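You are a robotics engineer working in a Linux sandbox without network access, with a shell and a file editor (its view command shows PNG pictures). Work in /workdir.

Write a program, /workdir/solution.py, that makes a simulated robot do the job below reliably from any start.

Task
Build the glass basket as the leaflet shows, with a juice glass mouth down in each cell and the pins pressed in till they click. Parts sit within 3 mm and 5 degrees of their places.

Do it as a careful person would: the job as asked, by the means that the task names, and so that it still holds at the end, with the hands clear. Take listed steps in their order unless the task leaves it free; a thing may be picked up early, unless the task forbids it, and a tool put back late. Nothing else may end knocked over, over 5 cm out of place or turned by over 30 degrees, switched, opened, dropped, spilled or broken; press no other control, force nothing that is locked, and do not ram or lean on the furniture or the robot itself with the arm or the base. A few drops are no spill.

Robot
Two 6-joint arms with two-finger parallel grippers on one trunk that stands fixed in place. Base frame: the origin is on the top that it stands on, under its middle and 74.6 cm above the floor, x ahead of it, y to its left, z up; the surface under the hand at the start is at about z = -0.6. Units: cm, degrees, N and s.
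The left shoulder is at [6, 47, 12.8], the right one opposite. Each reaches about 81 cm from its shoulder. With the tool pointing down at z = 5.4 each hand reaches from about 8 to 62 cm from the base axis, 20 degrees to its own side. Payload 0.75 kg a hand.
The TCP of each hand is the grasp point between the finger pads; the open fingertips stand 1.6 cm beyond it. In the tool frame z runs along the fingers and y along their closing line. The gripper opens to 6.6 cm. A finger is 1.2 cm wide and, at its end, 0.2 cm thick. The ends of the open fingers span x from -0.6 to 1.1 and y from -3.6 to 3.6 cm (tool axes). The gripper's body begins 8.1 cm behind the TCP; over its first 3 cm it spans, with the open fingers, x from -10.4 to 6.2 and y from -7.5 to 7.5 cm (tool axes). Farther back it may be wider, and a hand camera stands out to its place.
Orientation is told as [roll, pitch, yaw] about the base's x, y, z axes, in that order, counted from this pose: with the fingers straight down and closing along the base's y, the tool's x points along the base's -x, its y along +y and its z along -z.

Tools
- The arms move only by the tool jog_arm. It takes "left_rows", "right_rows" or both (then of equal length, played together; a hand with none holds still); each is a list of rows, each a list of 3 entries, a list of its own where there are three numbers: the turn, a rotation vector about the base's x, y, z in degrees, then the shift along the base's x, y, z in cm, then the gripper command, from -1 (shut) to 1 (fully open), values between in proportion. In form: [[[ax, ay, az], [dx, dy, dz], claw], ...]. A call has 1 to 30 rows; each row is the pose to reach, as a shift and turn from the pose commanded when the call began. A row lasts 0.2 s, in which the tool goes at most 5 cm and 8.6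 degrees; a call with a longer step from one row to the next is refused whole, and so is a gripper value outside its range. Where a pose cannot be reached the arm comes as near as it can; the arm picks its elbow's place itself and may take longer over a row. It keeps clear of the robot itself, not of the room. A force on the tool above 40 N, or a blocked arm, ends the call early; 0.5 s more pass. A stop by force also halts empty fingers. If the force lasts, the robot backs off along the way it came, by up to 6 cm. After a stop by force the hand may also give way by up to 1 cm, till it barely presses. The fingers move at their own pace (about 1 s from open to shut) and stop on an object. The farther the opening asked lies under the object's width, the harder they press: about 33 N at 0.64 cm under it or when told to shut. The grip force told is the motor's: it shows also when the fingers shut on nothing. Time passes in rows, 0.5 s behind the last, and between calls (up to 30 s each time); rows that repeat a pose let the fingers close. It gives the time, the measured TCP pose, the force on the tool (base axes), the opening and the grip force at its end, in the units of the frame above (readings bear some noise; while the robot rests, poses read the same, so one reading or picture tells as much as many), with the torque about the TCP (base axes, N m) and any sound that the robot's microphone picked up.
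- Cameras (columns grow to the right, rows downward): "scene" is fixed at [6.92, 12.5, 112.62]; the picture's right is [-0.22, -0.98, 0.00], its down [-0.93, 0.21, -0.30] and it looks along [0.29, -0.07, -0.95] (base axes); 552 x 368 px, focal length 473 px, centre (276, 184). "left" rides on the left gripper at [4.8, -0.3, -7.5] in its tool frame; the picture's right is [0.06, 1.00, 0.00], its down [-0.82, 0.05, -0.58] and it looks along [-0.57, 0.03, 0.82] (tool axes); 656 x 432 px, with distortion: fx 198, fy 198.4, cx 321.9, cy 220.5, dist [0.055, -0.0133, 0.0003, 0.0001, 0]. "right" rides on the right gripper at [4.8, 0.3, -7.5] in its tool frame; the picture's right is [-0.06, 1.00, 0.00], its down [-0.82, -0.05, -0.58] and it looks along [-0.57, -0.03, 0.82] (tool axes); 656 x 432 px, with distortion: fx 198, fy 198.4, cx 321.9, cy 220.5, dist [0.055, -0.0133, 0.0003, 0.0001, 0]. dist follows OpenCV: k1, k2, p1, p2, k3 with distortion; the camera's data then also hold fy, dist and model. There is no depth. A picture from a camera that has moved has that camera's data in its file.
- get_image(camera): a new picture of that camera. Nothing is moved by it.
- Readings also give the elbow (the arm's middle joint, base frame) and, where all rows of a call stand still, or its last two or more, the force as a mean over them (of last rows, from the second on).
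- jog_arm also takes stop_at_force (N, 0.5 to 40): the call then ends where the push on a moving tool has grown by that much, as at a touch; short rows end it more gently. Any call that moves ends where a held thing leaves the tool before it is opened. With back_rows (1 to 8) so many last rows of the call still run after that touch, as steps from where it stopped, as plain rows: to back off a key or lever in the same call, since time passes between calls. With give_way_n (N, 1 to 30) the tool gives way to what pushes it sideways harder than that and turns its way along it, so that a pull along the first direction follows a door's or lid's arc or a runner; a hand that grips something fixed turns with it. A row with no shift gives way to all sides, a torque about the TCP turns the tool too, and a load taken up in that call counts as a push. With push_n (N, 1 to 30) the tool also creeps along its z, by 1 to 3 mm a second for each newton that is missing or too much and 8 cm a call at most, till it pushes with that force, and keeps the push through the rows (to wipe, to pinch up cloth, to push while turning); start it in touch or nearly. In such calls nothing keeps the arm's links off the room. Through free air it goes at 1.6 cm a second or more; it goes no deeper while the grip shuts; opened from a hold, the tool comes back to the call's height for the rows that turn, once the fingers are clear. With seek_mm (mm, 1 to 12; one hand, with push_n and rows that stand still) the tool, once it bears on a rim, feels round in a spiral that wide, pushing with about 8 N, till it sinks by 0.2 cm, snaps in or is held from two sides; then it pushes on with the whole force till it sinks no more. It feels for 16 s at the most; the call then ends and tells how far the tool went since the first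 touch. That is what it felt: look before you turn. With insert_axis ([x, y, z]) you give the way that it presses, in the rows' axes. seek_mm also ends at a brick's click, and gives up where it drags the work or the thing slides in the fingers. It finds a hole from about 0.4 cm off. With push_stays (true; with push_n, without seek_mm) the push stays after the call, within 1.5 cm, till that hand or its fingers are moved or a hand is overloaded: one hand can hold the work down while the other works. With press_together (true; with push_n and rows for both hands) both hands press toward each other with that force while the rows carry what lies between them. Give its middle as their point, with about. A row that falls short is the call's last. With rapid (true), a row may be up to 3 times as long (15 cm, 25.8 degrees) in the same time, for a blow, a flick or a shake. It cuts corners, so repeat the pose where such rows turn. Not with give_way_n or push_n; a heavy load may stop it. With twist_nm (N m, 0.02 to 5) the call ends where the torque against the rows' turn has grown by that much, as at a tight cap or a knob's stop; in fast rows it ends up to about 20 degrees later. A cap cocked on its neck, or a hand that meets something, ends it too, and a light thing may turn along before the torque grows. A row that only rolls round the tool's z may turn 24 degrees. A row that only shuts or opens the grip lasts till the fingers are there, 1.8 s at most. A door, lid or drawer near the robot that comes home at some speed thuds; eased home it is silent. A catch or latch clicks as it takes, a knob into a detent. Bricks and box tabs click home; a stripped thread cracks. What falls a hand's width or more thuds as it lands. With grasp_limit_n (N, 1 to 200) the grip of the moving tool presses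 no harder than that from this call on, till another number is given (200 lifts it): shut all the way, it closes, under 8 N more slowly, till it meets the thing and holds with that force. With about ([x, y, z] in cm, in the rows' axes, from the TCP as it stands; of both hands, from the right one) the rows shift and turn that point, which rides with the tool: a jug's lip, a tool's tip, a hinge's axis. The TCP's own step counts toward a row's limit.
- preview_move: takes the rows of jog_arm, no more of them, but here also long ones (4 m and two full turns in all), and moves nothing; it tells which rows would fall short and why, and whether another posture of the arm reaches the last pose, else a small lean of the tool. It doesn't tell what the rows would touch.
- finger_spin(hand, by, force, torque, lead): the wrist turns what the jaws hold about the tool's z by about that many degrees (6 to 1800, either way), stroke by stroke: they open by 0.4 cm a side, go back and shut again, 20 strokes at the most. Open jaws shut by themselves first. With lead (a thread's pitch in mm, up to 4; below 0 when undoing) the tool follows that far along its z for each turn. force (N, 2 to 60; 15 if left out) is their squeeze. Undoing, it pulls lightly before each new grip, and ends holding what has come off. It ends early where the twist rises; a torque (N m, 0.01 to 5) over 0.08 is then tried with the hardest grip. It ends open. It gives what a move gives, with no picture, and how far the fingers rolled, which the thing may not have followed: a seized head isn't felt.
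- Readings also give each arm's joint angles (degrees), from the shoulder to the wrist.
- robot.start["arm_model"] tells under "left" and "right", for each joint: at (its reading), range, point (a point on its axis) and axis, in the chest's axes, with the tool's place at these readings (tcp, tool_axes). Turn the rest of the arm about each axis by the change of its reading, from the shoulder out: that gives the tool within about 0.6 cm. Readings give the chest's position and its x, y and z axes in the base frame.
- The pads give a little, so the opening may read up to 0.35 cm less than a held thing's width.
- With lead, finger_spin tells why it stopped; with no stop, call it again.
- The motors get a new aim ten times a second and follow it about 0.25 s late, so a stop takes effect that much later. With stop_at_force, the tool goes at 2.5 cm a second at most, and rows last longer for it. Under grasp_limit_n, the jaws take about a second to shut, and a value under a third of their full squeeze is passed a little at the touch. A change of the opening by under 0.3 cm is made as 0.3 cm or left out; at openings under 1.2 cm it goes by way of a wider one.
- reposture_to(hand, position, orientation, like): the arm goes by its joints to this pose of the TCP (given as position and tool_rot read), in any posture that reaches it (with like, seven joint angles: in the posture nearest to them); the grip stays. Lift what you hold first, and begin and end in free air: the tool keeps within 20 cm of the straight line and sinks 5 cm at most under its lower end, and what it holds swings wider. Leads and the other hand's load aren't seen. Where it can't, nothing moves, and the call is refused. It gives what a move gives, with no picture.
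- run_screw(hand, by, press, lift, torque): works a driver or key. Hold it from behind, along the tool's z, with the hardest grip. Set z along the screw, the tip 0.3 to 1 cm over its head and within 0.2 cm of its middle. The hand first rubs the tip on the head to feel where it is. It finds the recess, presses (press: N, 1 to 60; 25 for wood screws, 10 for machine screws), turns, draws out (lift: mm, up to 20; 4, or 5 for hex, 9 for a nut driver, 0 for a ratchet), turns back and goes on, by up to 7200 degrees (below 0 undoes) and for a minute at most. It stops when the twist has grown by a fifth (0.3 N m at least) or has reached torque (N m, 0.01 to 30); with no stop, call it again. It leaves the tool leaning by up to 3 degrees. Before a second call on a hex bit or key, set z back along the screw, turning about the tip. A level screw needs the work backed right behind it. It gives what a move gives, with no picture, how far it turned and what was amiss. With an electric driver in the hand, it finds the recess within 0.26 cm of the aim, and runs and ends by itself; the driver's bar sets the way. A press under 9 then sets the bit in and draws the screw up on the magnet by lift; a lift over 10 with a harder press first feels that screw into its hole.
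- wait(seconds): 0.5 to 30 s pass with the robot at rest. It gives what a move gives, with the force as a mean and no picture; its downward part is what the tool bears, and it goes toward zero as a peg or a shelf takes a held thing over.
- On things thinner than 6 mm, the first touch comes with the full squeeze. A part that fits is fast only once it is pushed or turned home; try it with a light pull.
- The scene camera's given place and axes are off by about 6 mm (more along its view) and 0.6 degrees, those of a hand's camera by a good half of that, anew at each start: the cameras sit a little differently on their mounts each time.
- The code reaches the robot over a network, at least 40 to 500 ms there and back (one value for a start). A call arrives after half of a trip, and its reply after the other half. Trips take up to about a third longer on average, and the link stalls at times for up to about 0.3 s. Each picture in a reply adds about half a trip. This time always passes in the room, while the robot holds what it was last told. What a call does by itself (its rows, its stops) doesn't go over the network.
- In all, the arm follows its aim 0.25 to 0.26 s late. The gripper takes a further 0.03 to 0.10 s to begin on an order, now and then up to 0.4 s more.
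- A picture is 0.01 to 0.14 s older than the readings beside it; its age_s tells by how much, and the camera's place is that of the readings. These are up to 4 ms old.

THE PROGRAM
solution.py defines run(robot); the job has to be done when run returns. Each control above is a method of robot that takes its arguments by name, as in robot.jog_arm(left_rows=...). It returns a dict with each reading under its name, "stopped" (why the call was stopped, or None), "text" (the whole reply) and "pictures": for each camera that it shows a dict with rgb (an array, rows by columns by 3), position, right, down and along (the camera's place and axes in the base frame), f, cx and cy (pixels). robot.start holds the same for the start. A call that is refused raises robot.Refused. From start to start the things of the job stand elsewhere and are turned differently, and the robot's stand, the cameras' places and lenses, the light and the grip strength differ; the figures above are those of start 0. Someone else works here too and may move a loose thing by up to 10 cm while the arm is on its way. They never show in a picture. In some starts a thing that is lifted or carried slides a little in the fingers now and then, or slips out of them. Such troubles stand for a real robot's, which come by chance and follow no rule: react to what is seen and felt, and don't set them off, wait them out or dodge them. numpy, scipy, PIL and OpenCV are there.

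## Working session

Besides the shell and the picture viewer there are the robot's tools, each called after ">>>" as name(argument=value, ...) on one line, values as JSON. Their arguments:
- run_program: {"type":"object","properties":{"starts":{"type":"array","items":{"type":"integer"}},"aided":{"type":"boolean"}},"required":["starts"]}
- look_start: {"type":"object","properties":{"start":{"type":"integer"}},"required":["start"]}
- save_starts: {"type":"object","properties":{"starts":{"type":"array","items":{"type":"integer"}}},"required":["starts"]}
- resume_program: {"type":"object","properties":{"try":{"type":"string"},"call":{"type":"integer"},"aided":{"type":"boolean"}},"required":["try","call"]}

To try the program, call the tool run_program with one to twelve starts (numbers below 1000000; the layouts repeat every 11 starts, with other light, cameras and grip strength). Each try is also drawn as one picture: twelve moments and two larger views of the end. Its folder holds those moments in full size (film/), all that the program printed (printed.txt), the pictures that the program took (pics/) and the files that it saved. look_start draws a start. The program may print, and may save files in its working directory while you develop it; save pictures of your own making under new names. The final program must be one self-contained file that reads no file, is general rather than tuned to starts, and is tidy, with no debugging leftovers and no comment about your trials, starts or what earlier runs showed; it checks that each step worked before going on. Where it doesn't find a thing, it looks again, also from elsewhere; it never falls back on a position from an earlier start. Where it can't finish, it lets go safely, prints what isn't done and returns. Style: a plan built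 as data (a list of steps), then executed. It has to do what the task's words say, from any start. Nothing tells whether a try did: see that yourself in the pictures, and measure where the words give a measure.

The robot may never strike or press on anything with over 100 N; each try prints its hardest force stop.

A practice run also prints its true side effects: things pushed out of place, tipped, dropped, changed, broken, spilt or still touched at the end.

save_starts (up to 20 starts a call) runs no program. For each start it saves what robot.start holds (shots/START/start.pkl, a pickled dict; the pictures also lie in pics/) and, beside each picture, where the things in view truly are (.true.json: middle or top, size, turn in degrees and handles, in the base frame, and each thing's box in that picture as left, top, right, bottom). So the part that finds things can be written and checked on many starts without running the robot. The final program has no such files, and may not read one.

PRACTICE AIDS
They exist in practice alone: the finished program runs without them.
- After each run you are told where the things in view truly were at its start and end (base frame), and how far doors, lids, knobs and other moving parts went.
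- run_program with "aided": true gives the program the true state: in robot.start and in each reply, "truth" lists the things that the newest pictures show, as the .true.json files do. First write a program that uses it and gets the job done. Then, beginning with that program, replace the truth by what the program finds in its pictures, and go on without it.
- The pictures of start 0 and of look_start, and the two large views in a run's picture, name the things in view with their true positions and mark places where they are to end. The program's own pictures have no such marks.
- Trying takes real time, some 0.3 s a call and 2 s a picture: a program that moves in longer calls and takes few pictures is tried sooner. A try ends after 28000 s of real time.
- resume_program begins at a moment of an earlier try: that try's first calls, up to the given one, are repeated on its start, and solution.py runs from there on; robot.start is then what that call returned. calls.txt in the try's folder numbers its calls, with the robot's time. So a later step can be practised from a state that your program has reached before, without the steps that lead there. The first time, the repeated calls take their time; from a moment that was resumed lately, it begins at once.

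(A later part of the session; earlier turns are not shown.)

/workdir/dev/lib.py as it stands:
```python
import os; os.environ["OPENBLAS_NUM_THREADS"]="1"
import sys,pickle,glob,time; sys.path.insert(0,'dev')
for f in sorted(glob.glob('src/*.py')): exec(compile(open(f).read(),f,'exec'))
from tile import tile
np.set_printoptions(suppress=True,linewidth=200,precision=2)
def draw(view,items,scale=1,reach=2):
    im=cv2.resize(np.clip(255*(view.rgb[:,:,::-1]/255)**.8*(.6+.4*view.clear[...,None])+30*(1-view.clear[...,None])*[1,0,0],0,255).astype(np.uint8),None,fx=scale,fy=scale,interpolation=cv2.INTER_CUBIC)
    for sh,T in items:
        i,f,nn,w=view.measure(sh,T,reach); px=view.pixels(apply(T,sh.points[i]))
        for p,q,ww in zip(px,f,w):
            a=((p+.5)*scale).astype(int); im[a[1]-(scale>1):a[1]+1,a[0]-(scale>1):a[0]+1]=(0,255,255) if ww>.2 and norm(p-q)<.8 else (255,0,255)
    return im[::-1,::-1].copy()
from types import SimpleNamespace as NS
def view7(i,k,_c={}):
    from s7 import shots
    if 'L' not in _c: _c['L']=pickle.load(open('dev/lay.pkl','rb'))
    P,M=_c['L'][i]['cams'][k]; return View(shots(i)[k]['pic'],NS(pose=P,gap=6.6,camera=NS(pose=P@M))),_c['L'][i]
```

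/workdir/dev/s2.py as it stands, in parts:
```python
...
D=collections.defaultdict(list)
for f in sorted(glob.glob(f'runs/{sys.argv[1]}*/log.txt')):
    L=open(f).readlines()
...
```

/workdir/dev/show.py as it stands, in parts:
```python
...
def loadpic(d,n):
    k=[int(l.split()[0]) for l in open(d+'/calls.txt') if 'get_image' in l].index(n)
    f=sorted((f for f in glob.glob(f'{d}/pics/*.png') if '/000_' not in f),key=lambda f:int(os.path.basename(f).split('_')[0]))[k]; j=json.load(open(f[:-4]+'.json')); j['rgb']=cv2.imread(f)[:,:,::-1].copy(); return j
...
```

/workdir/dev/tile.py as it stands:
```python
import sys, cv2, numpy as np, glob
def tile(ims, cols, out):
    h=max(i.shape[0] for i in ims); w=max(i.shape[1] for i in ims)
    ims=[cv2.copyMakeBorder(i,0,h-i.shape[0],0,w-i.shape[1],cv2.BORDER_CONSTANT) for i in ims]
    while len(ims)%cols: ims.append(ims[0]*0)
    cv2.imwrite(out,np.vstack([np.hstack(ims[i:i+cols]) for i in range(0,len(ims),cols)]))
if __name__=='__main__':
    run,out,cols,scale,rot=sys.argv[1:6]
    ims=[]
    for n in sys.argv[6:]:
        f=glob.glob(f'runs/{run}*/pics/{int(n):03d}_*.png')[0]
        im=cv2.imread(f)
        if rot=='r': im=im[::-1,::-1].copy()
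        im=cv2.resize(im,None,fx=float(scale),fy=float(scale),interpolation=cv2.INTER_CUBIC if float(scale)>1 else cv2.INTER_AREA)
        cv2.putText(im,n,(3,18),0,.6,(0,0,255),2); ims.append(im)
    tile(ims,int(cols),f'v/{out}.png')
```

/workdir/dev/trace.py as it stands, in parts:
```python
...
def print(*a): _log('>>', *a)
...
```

View /workdir/runs/035_start72/film.png

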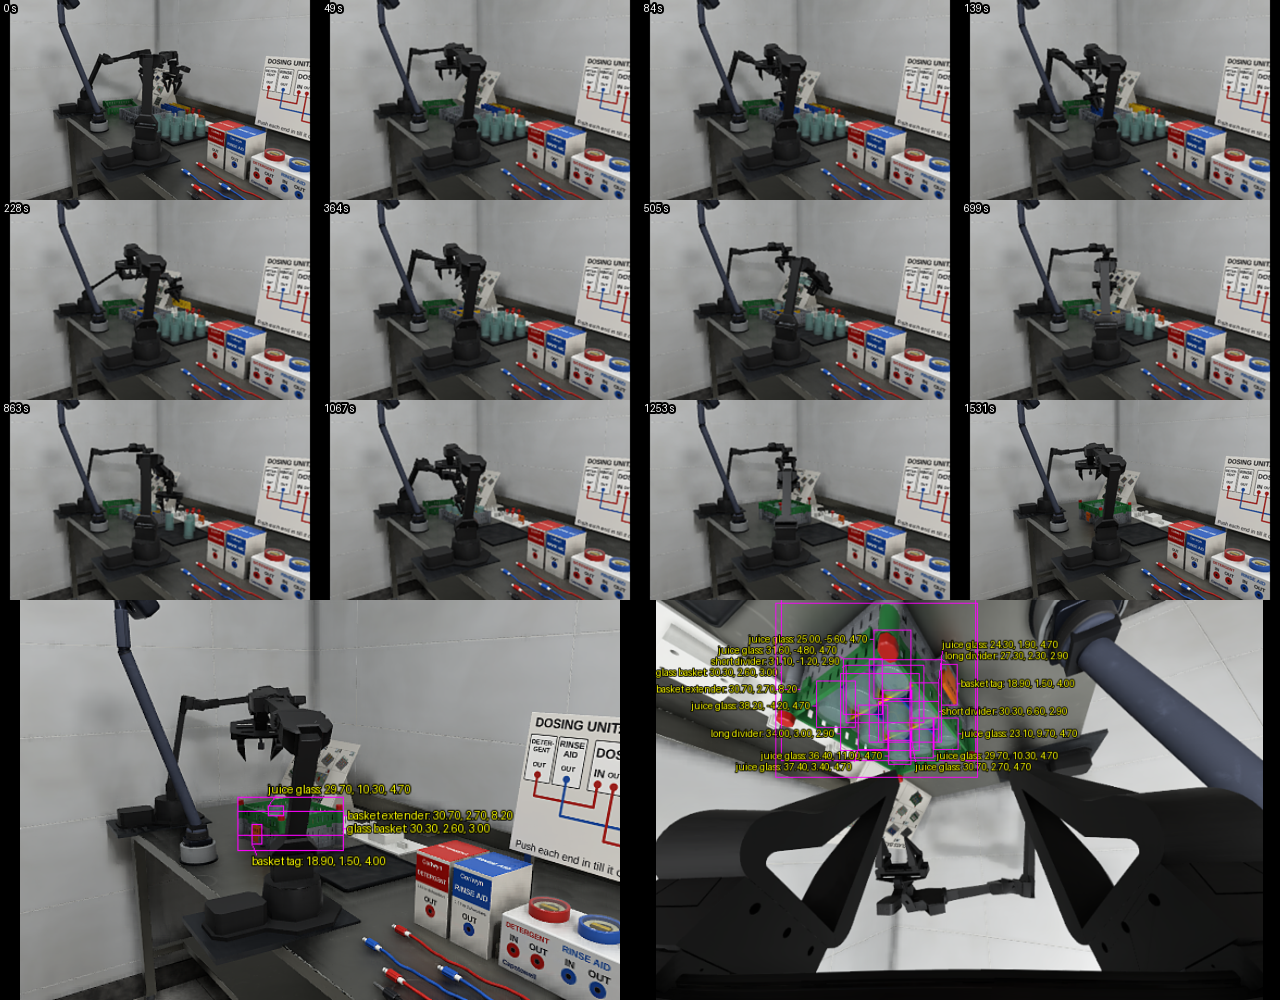

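```bash
cd /workdir && cat > dev/end.py <<'EOF'
from lib import *
def last(d,side): return sorted(glob.glob(f'{d}/pics/*_{side}.png'),key=lambda f:int(os.path.basename(f).split('_')[0]))[-1]
ims=[]
for d in sorted(glob.glob(f'runs/{sys.argv[1]}*')):
    im=cv2.imread(last(d,'left'))[::-1,::-1][235:432,215:455]
    im=cv2.resize((255*(im/255)**.75).astype(np.uint8),None,fx=2,fy=2,interpolation=cv2.INTER_CUBIC); cv2.putText(im,d.split('start')[1],(3,20),0,.7,(0,0,255),2); ims.append(im)
tile(ims,4,'v/a.png')
EOF
python3 dev/end.py 035
```

```text
(no output)
```

View /workdir/v/a.png

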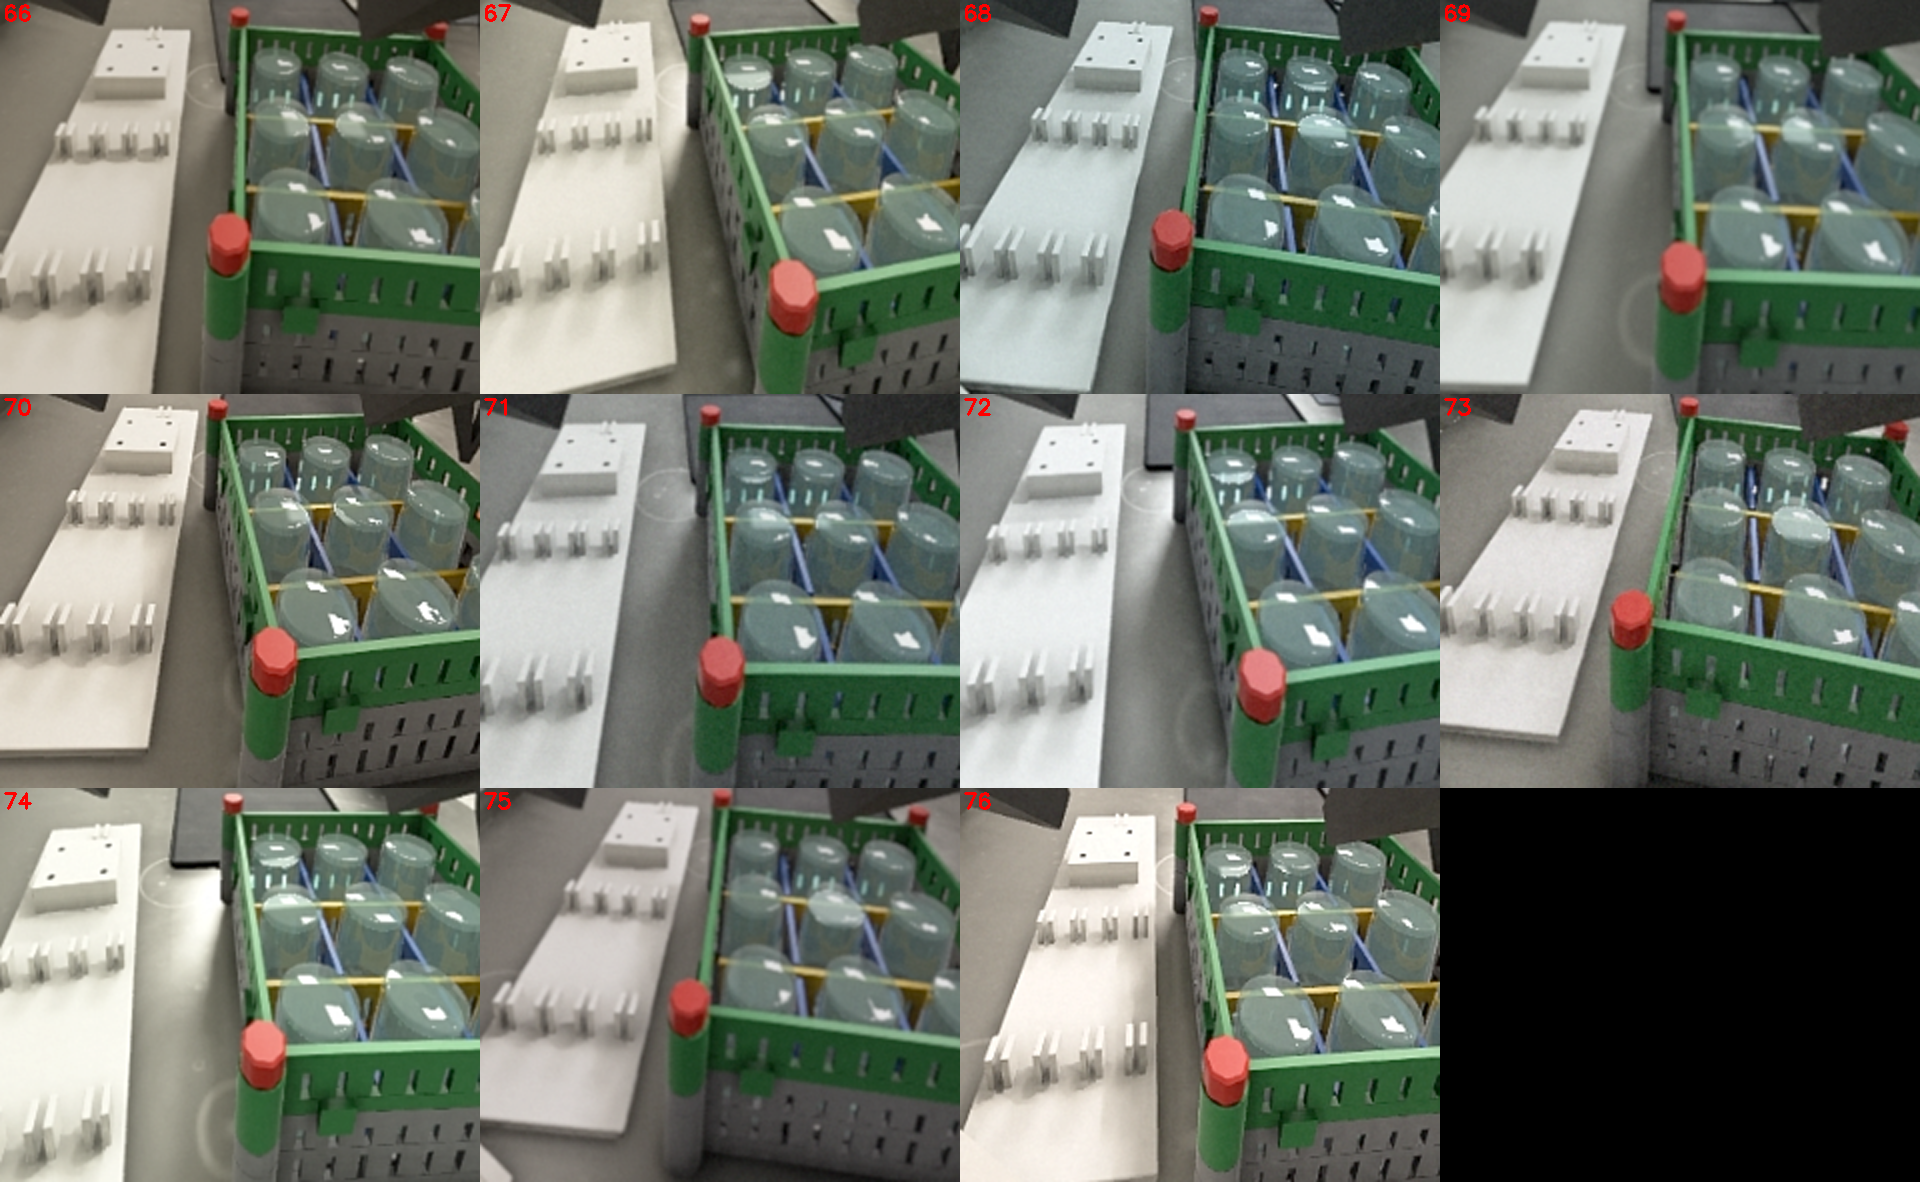

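```bash
cd /workdir && cat > dev/end2.py <<'EOF'
from lib import *
def last(d,side,k=-1): return sorted(glob.glob(f'{d}/pics/*_{side}.png'),key=lambda f:int(os.path.basename(f).split('_')[0]))[k]
ims=[]
for d in sorted(glob.glob(f'runs/{sys.argv[1]}*')):
    im=cv2.imread(last(d,'right'))[::-1,::-1].copy()
    l=cv2.imread(last(d,'left'))[::-1,::-1][290:410,400:590]
    im[:180,:285]=cv2.resize(l,None,fx=1.5,fy=1.5,interpolation=cv2.INTER_CUBIC)
    im=(255*(im/255)**.75).astype(np.uint8); cv2.putText(im,d.split('start')[1],(3,20),0,.7,(0,0,255),2); ims.append(im)
tile(ims,3,'v/a.png')
EOF
python3 dev/end2.py 035; grep -ciE "snap|click" runs/035_start66/calls.txt; tail -3 runs/035_start66/calls.txt
```

```text
0
815 1293.3 s get_image
816 1294.3 s get_image
817 1300.8 s jog_arm
```

View /workdir/v/a.png

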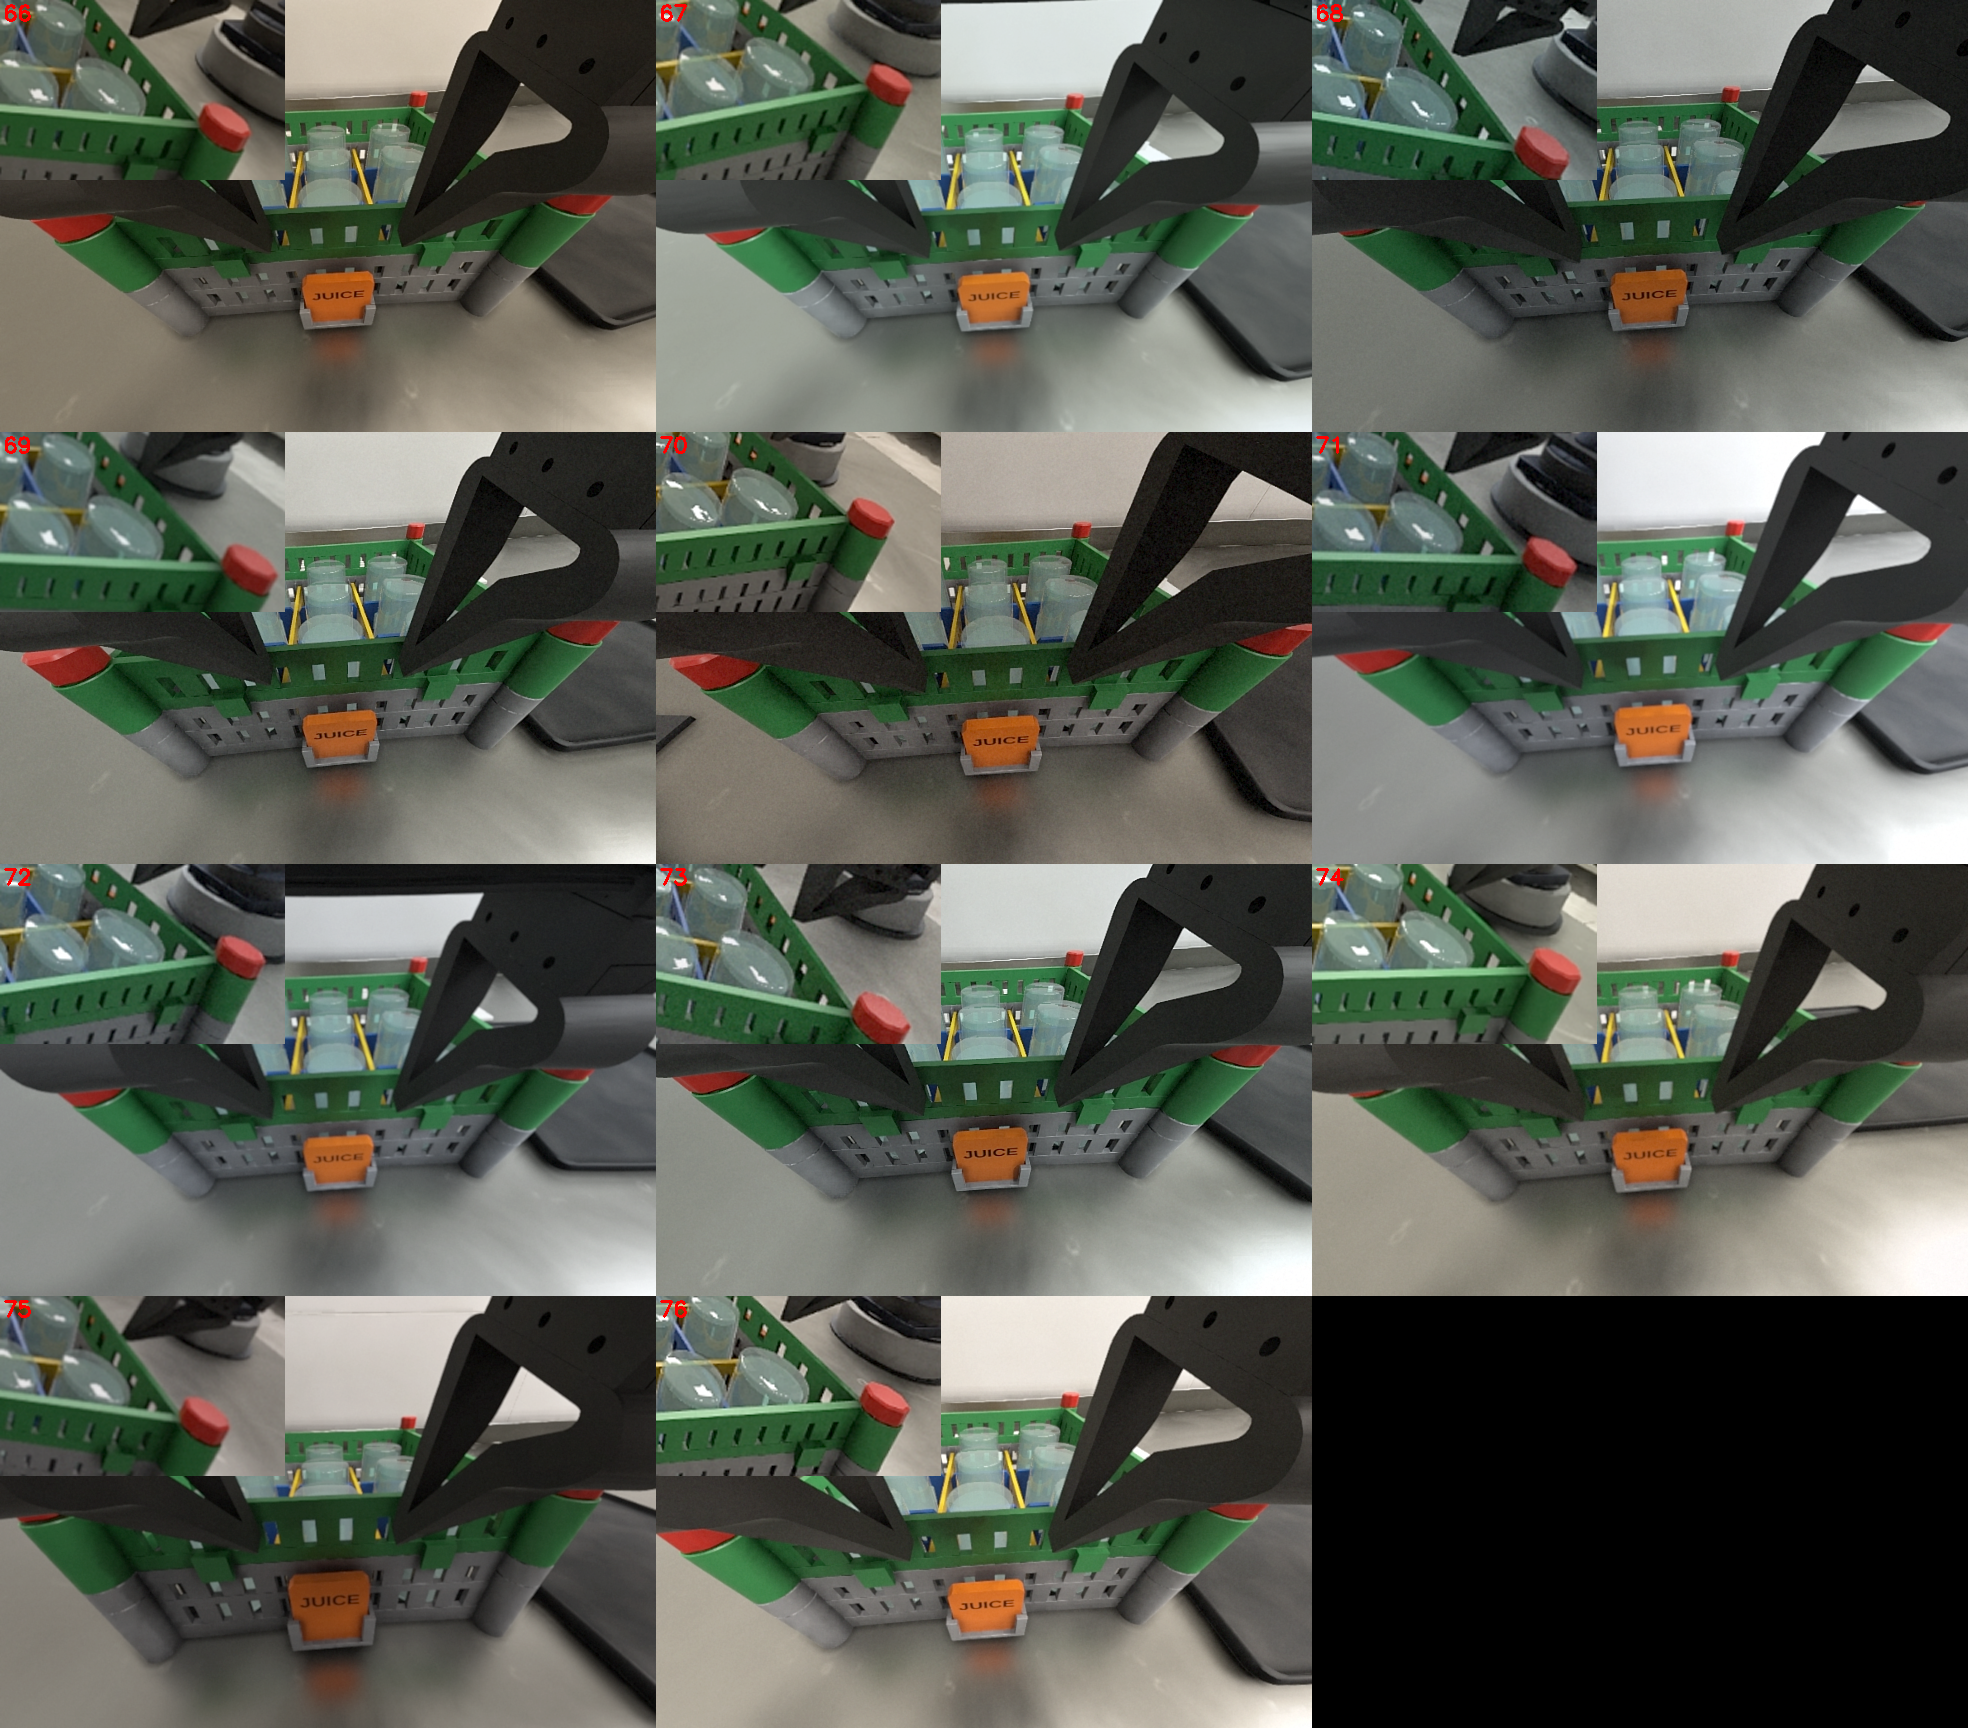

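```bash
cd /workdir && grep -vE "s (get_image|jog_arm)$" runs/035_start72/calls.txt runs/035_start67/calls.txt | head -5; python3 - <<'EOF'
import glob,os
for s,(a,b) in ((67,(215,275)),(72,(480,560))):
    d=f'runs/035_start{s}'
    fs=sorted((f for f in glob.glob(d+'/pics/*.png') if '/000_' not in f),key=lambda f:int(os.path.basename(f).split('_')[0]))
    ns=[int(l.split()[0]) for l in open(d+'/calls.txt') if 'get_image' in l]
    print(s,' '.join(f"{n}{os.path.basename(f).split('_')[1][0]}" for n,f in zip(ns,fs) if a-70<=n<=b))
EOF
```

```text
67 145l 148r 149l 153r 154l 156r 158r 161r 168r 170l 180r 181l 183r 184l 191r 192l 198r 199l 203r 204l 206l 219r 220l 222r 225r 228r 231r 233r 241r 243l 254r 255l 257r 258l 265r 266l 272r 273l
72 413l 414r 416r 418r 429r 432r 434r 436r 438r 440r 442r 448l 449r 451l 452r 459l 460r 466l 467r 471l 472r 474r 484l 485r 487r 489r 496l 497r 499l 500r 507l 508r 514l 515r 519l 520r 522r 524r 530l 531r 533l 534r 541l 542r 548l 549r 553l 554r 557l
```

```bash
cd /workdir && python3 dev/show.py 035_start67 3 1 r222:130,130,530,432 r225:130,130,530,432 r231:130,130,530,432 && cp v/a.png v/b.png && python3 dev/show.py 035_start72 3 1 r416:130,130,530,432 r432:130,130,530,432 r440:130,130,530,432 && python3 -c "
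import cv2,numpy as np;cv2.imwrite('v/c.png',np.vstack([cv2.imread('v/b.png'),cv2.imread('v/a.png')]))"; cat src/*.py | cmp - solution.py && cmp solution.py runs/035_start66/solution.py && echo final-is-the-tested-file
```

```text
final-is-the-tested-fileTraceback (most recent call last):
  File "/workdir/dev/show.py", line 17, in <module>
    d=rundir(sys.argv[1]); F=pickle.load(open(d+'/trace.pkl','rb'))['fits']; sc=int(sys.argv[3]); ims=[]
                                         ~~~~^^^^^^^^^^^^^^^^^^^^^
FileNotFoundError: [Errno 2] No such file or directory: 'runs/035_start67/trace.pkl'
```

View /workdir/v/c.png

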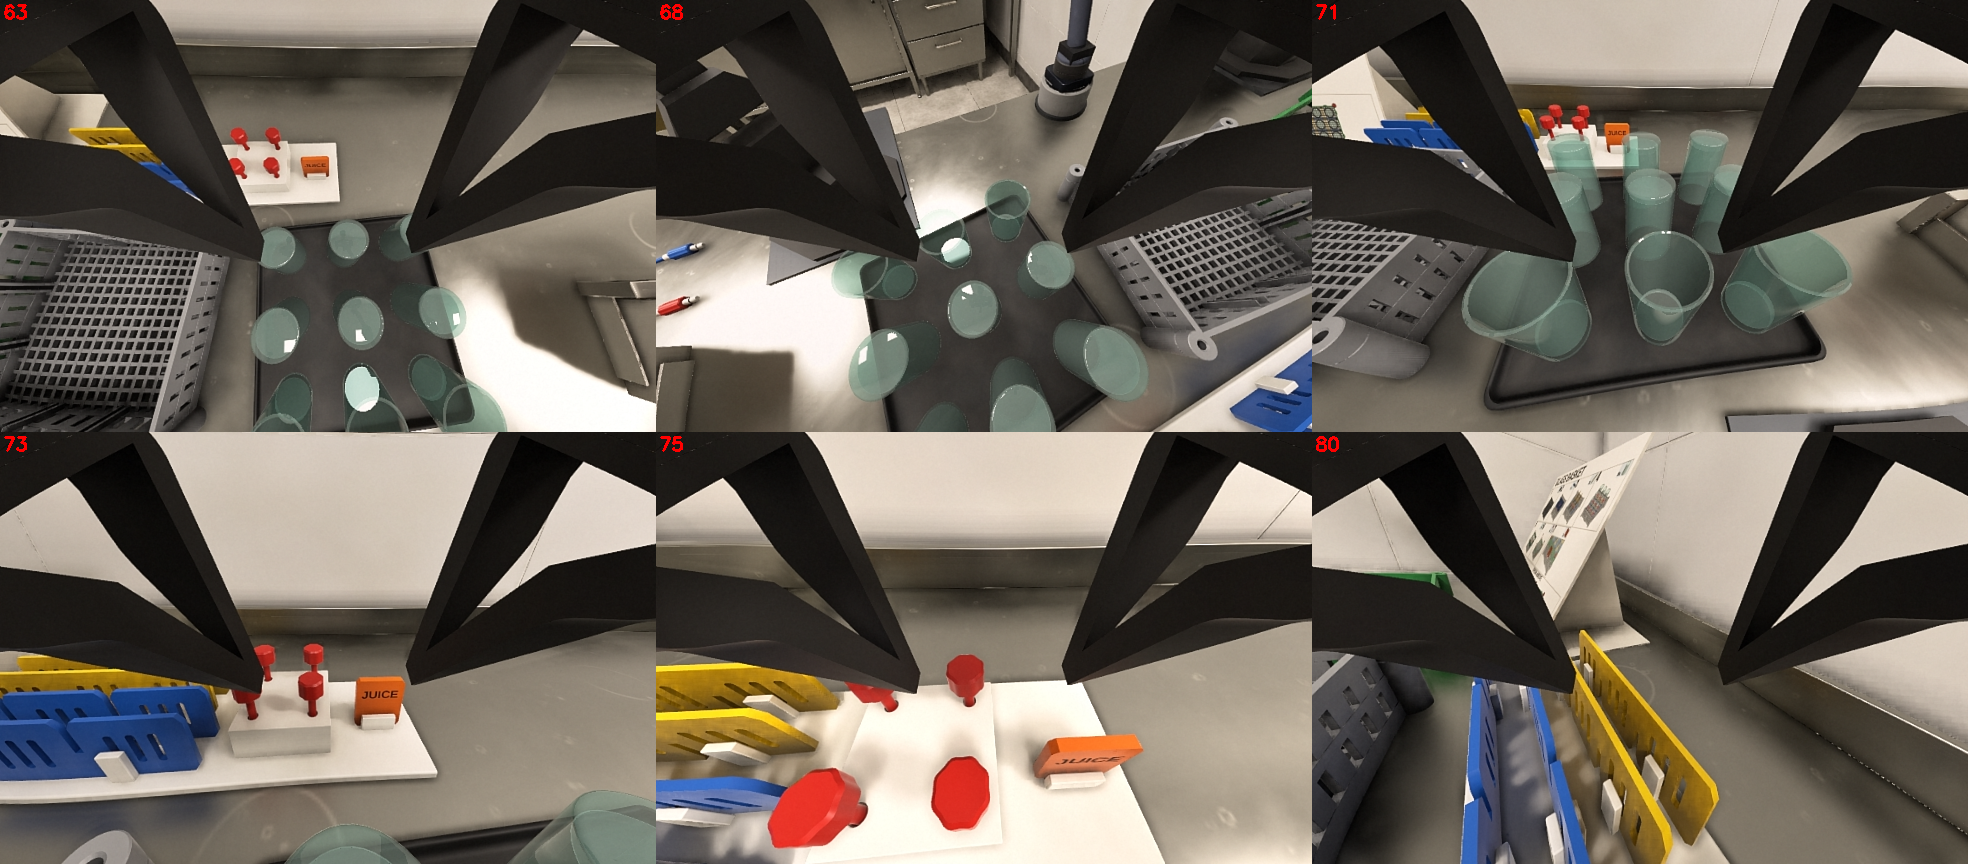

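```bash
cd /workdir && rm v/c.png && cat > dev/end3.py <<'EOF'
from lib import *
from show import loadpic
ims=[]
for s,ns in ((67,(222,225,231)),(72,(416,432,440))):
    for n in ns:
        im=(255*(loadpic(f'runs/035_start{s}',n)['rgb'][::-1,::-1,::-1][150:,110:550]/255)**.8).astype(np.uint8).copy(); cv2.putText(im,f'{s}/{n}',(3,18),0,.6,(0,0,255),2); ims.append(im)
tile(ims,3,'v/c.png')
EOF
python3 dev/end3.py
```

```text
(no output)
```

View /workdir/v/c.png

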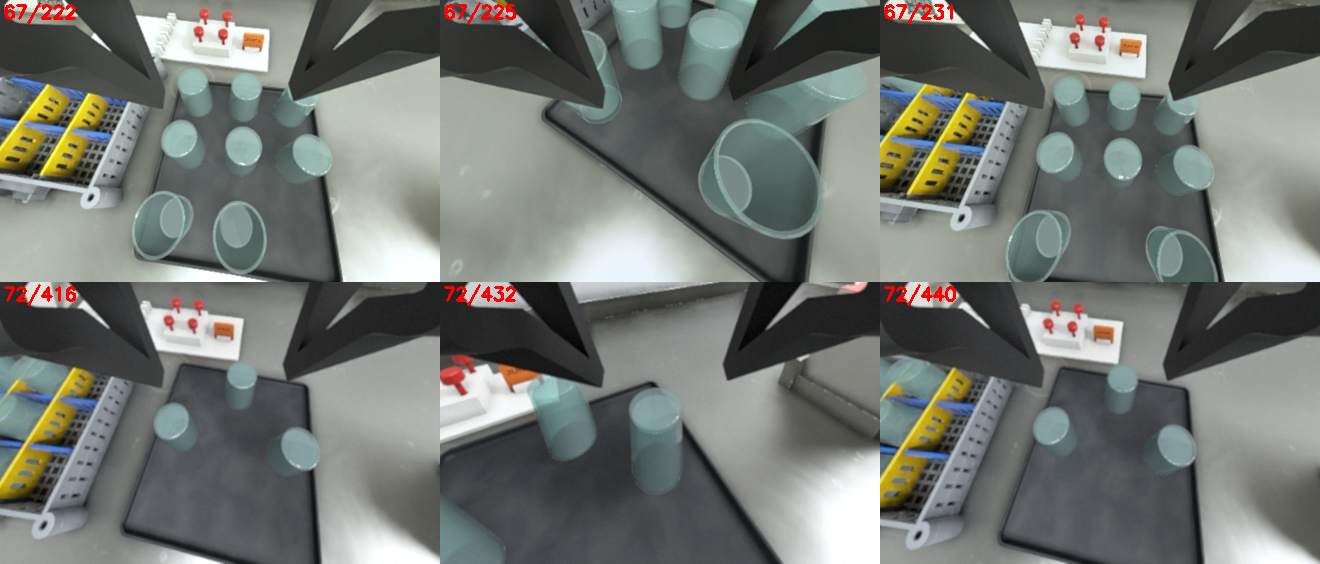

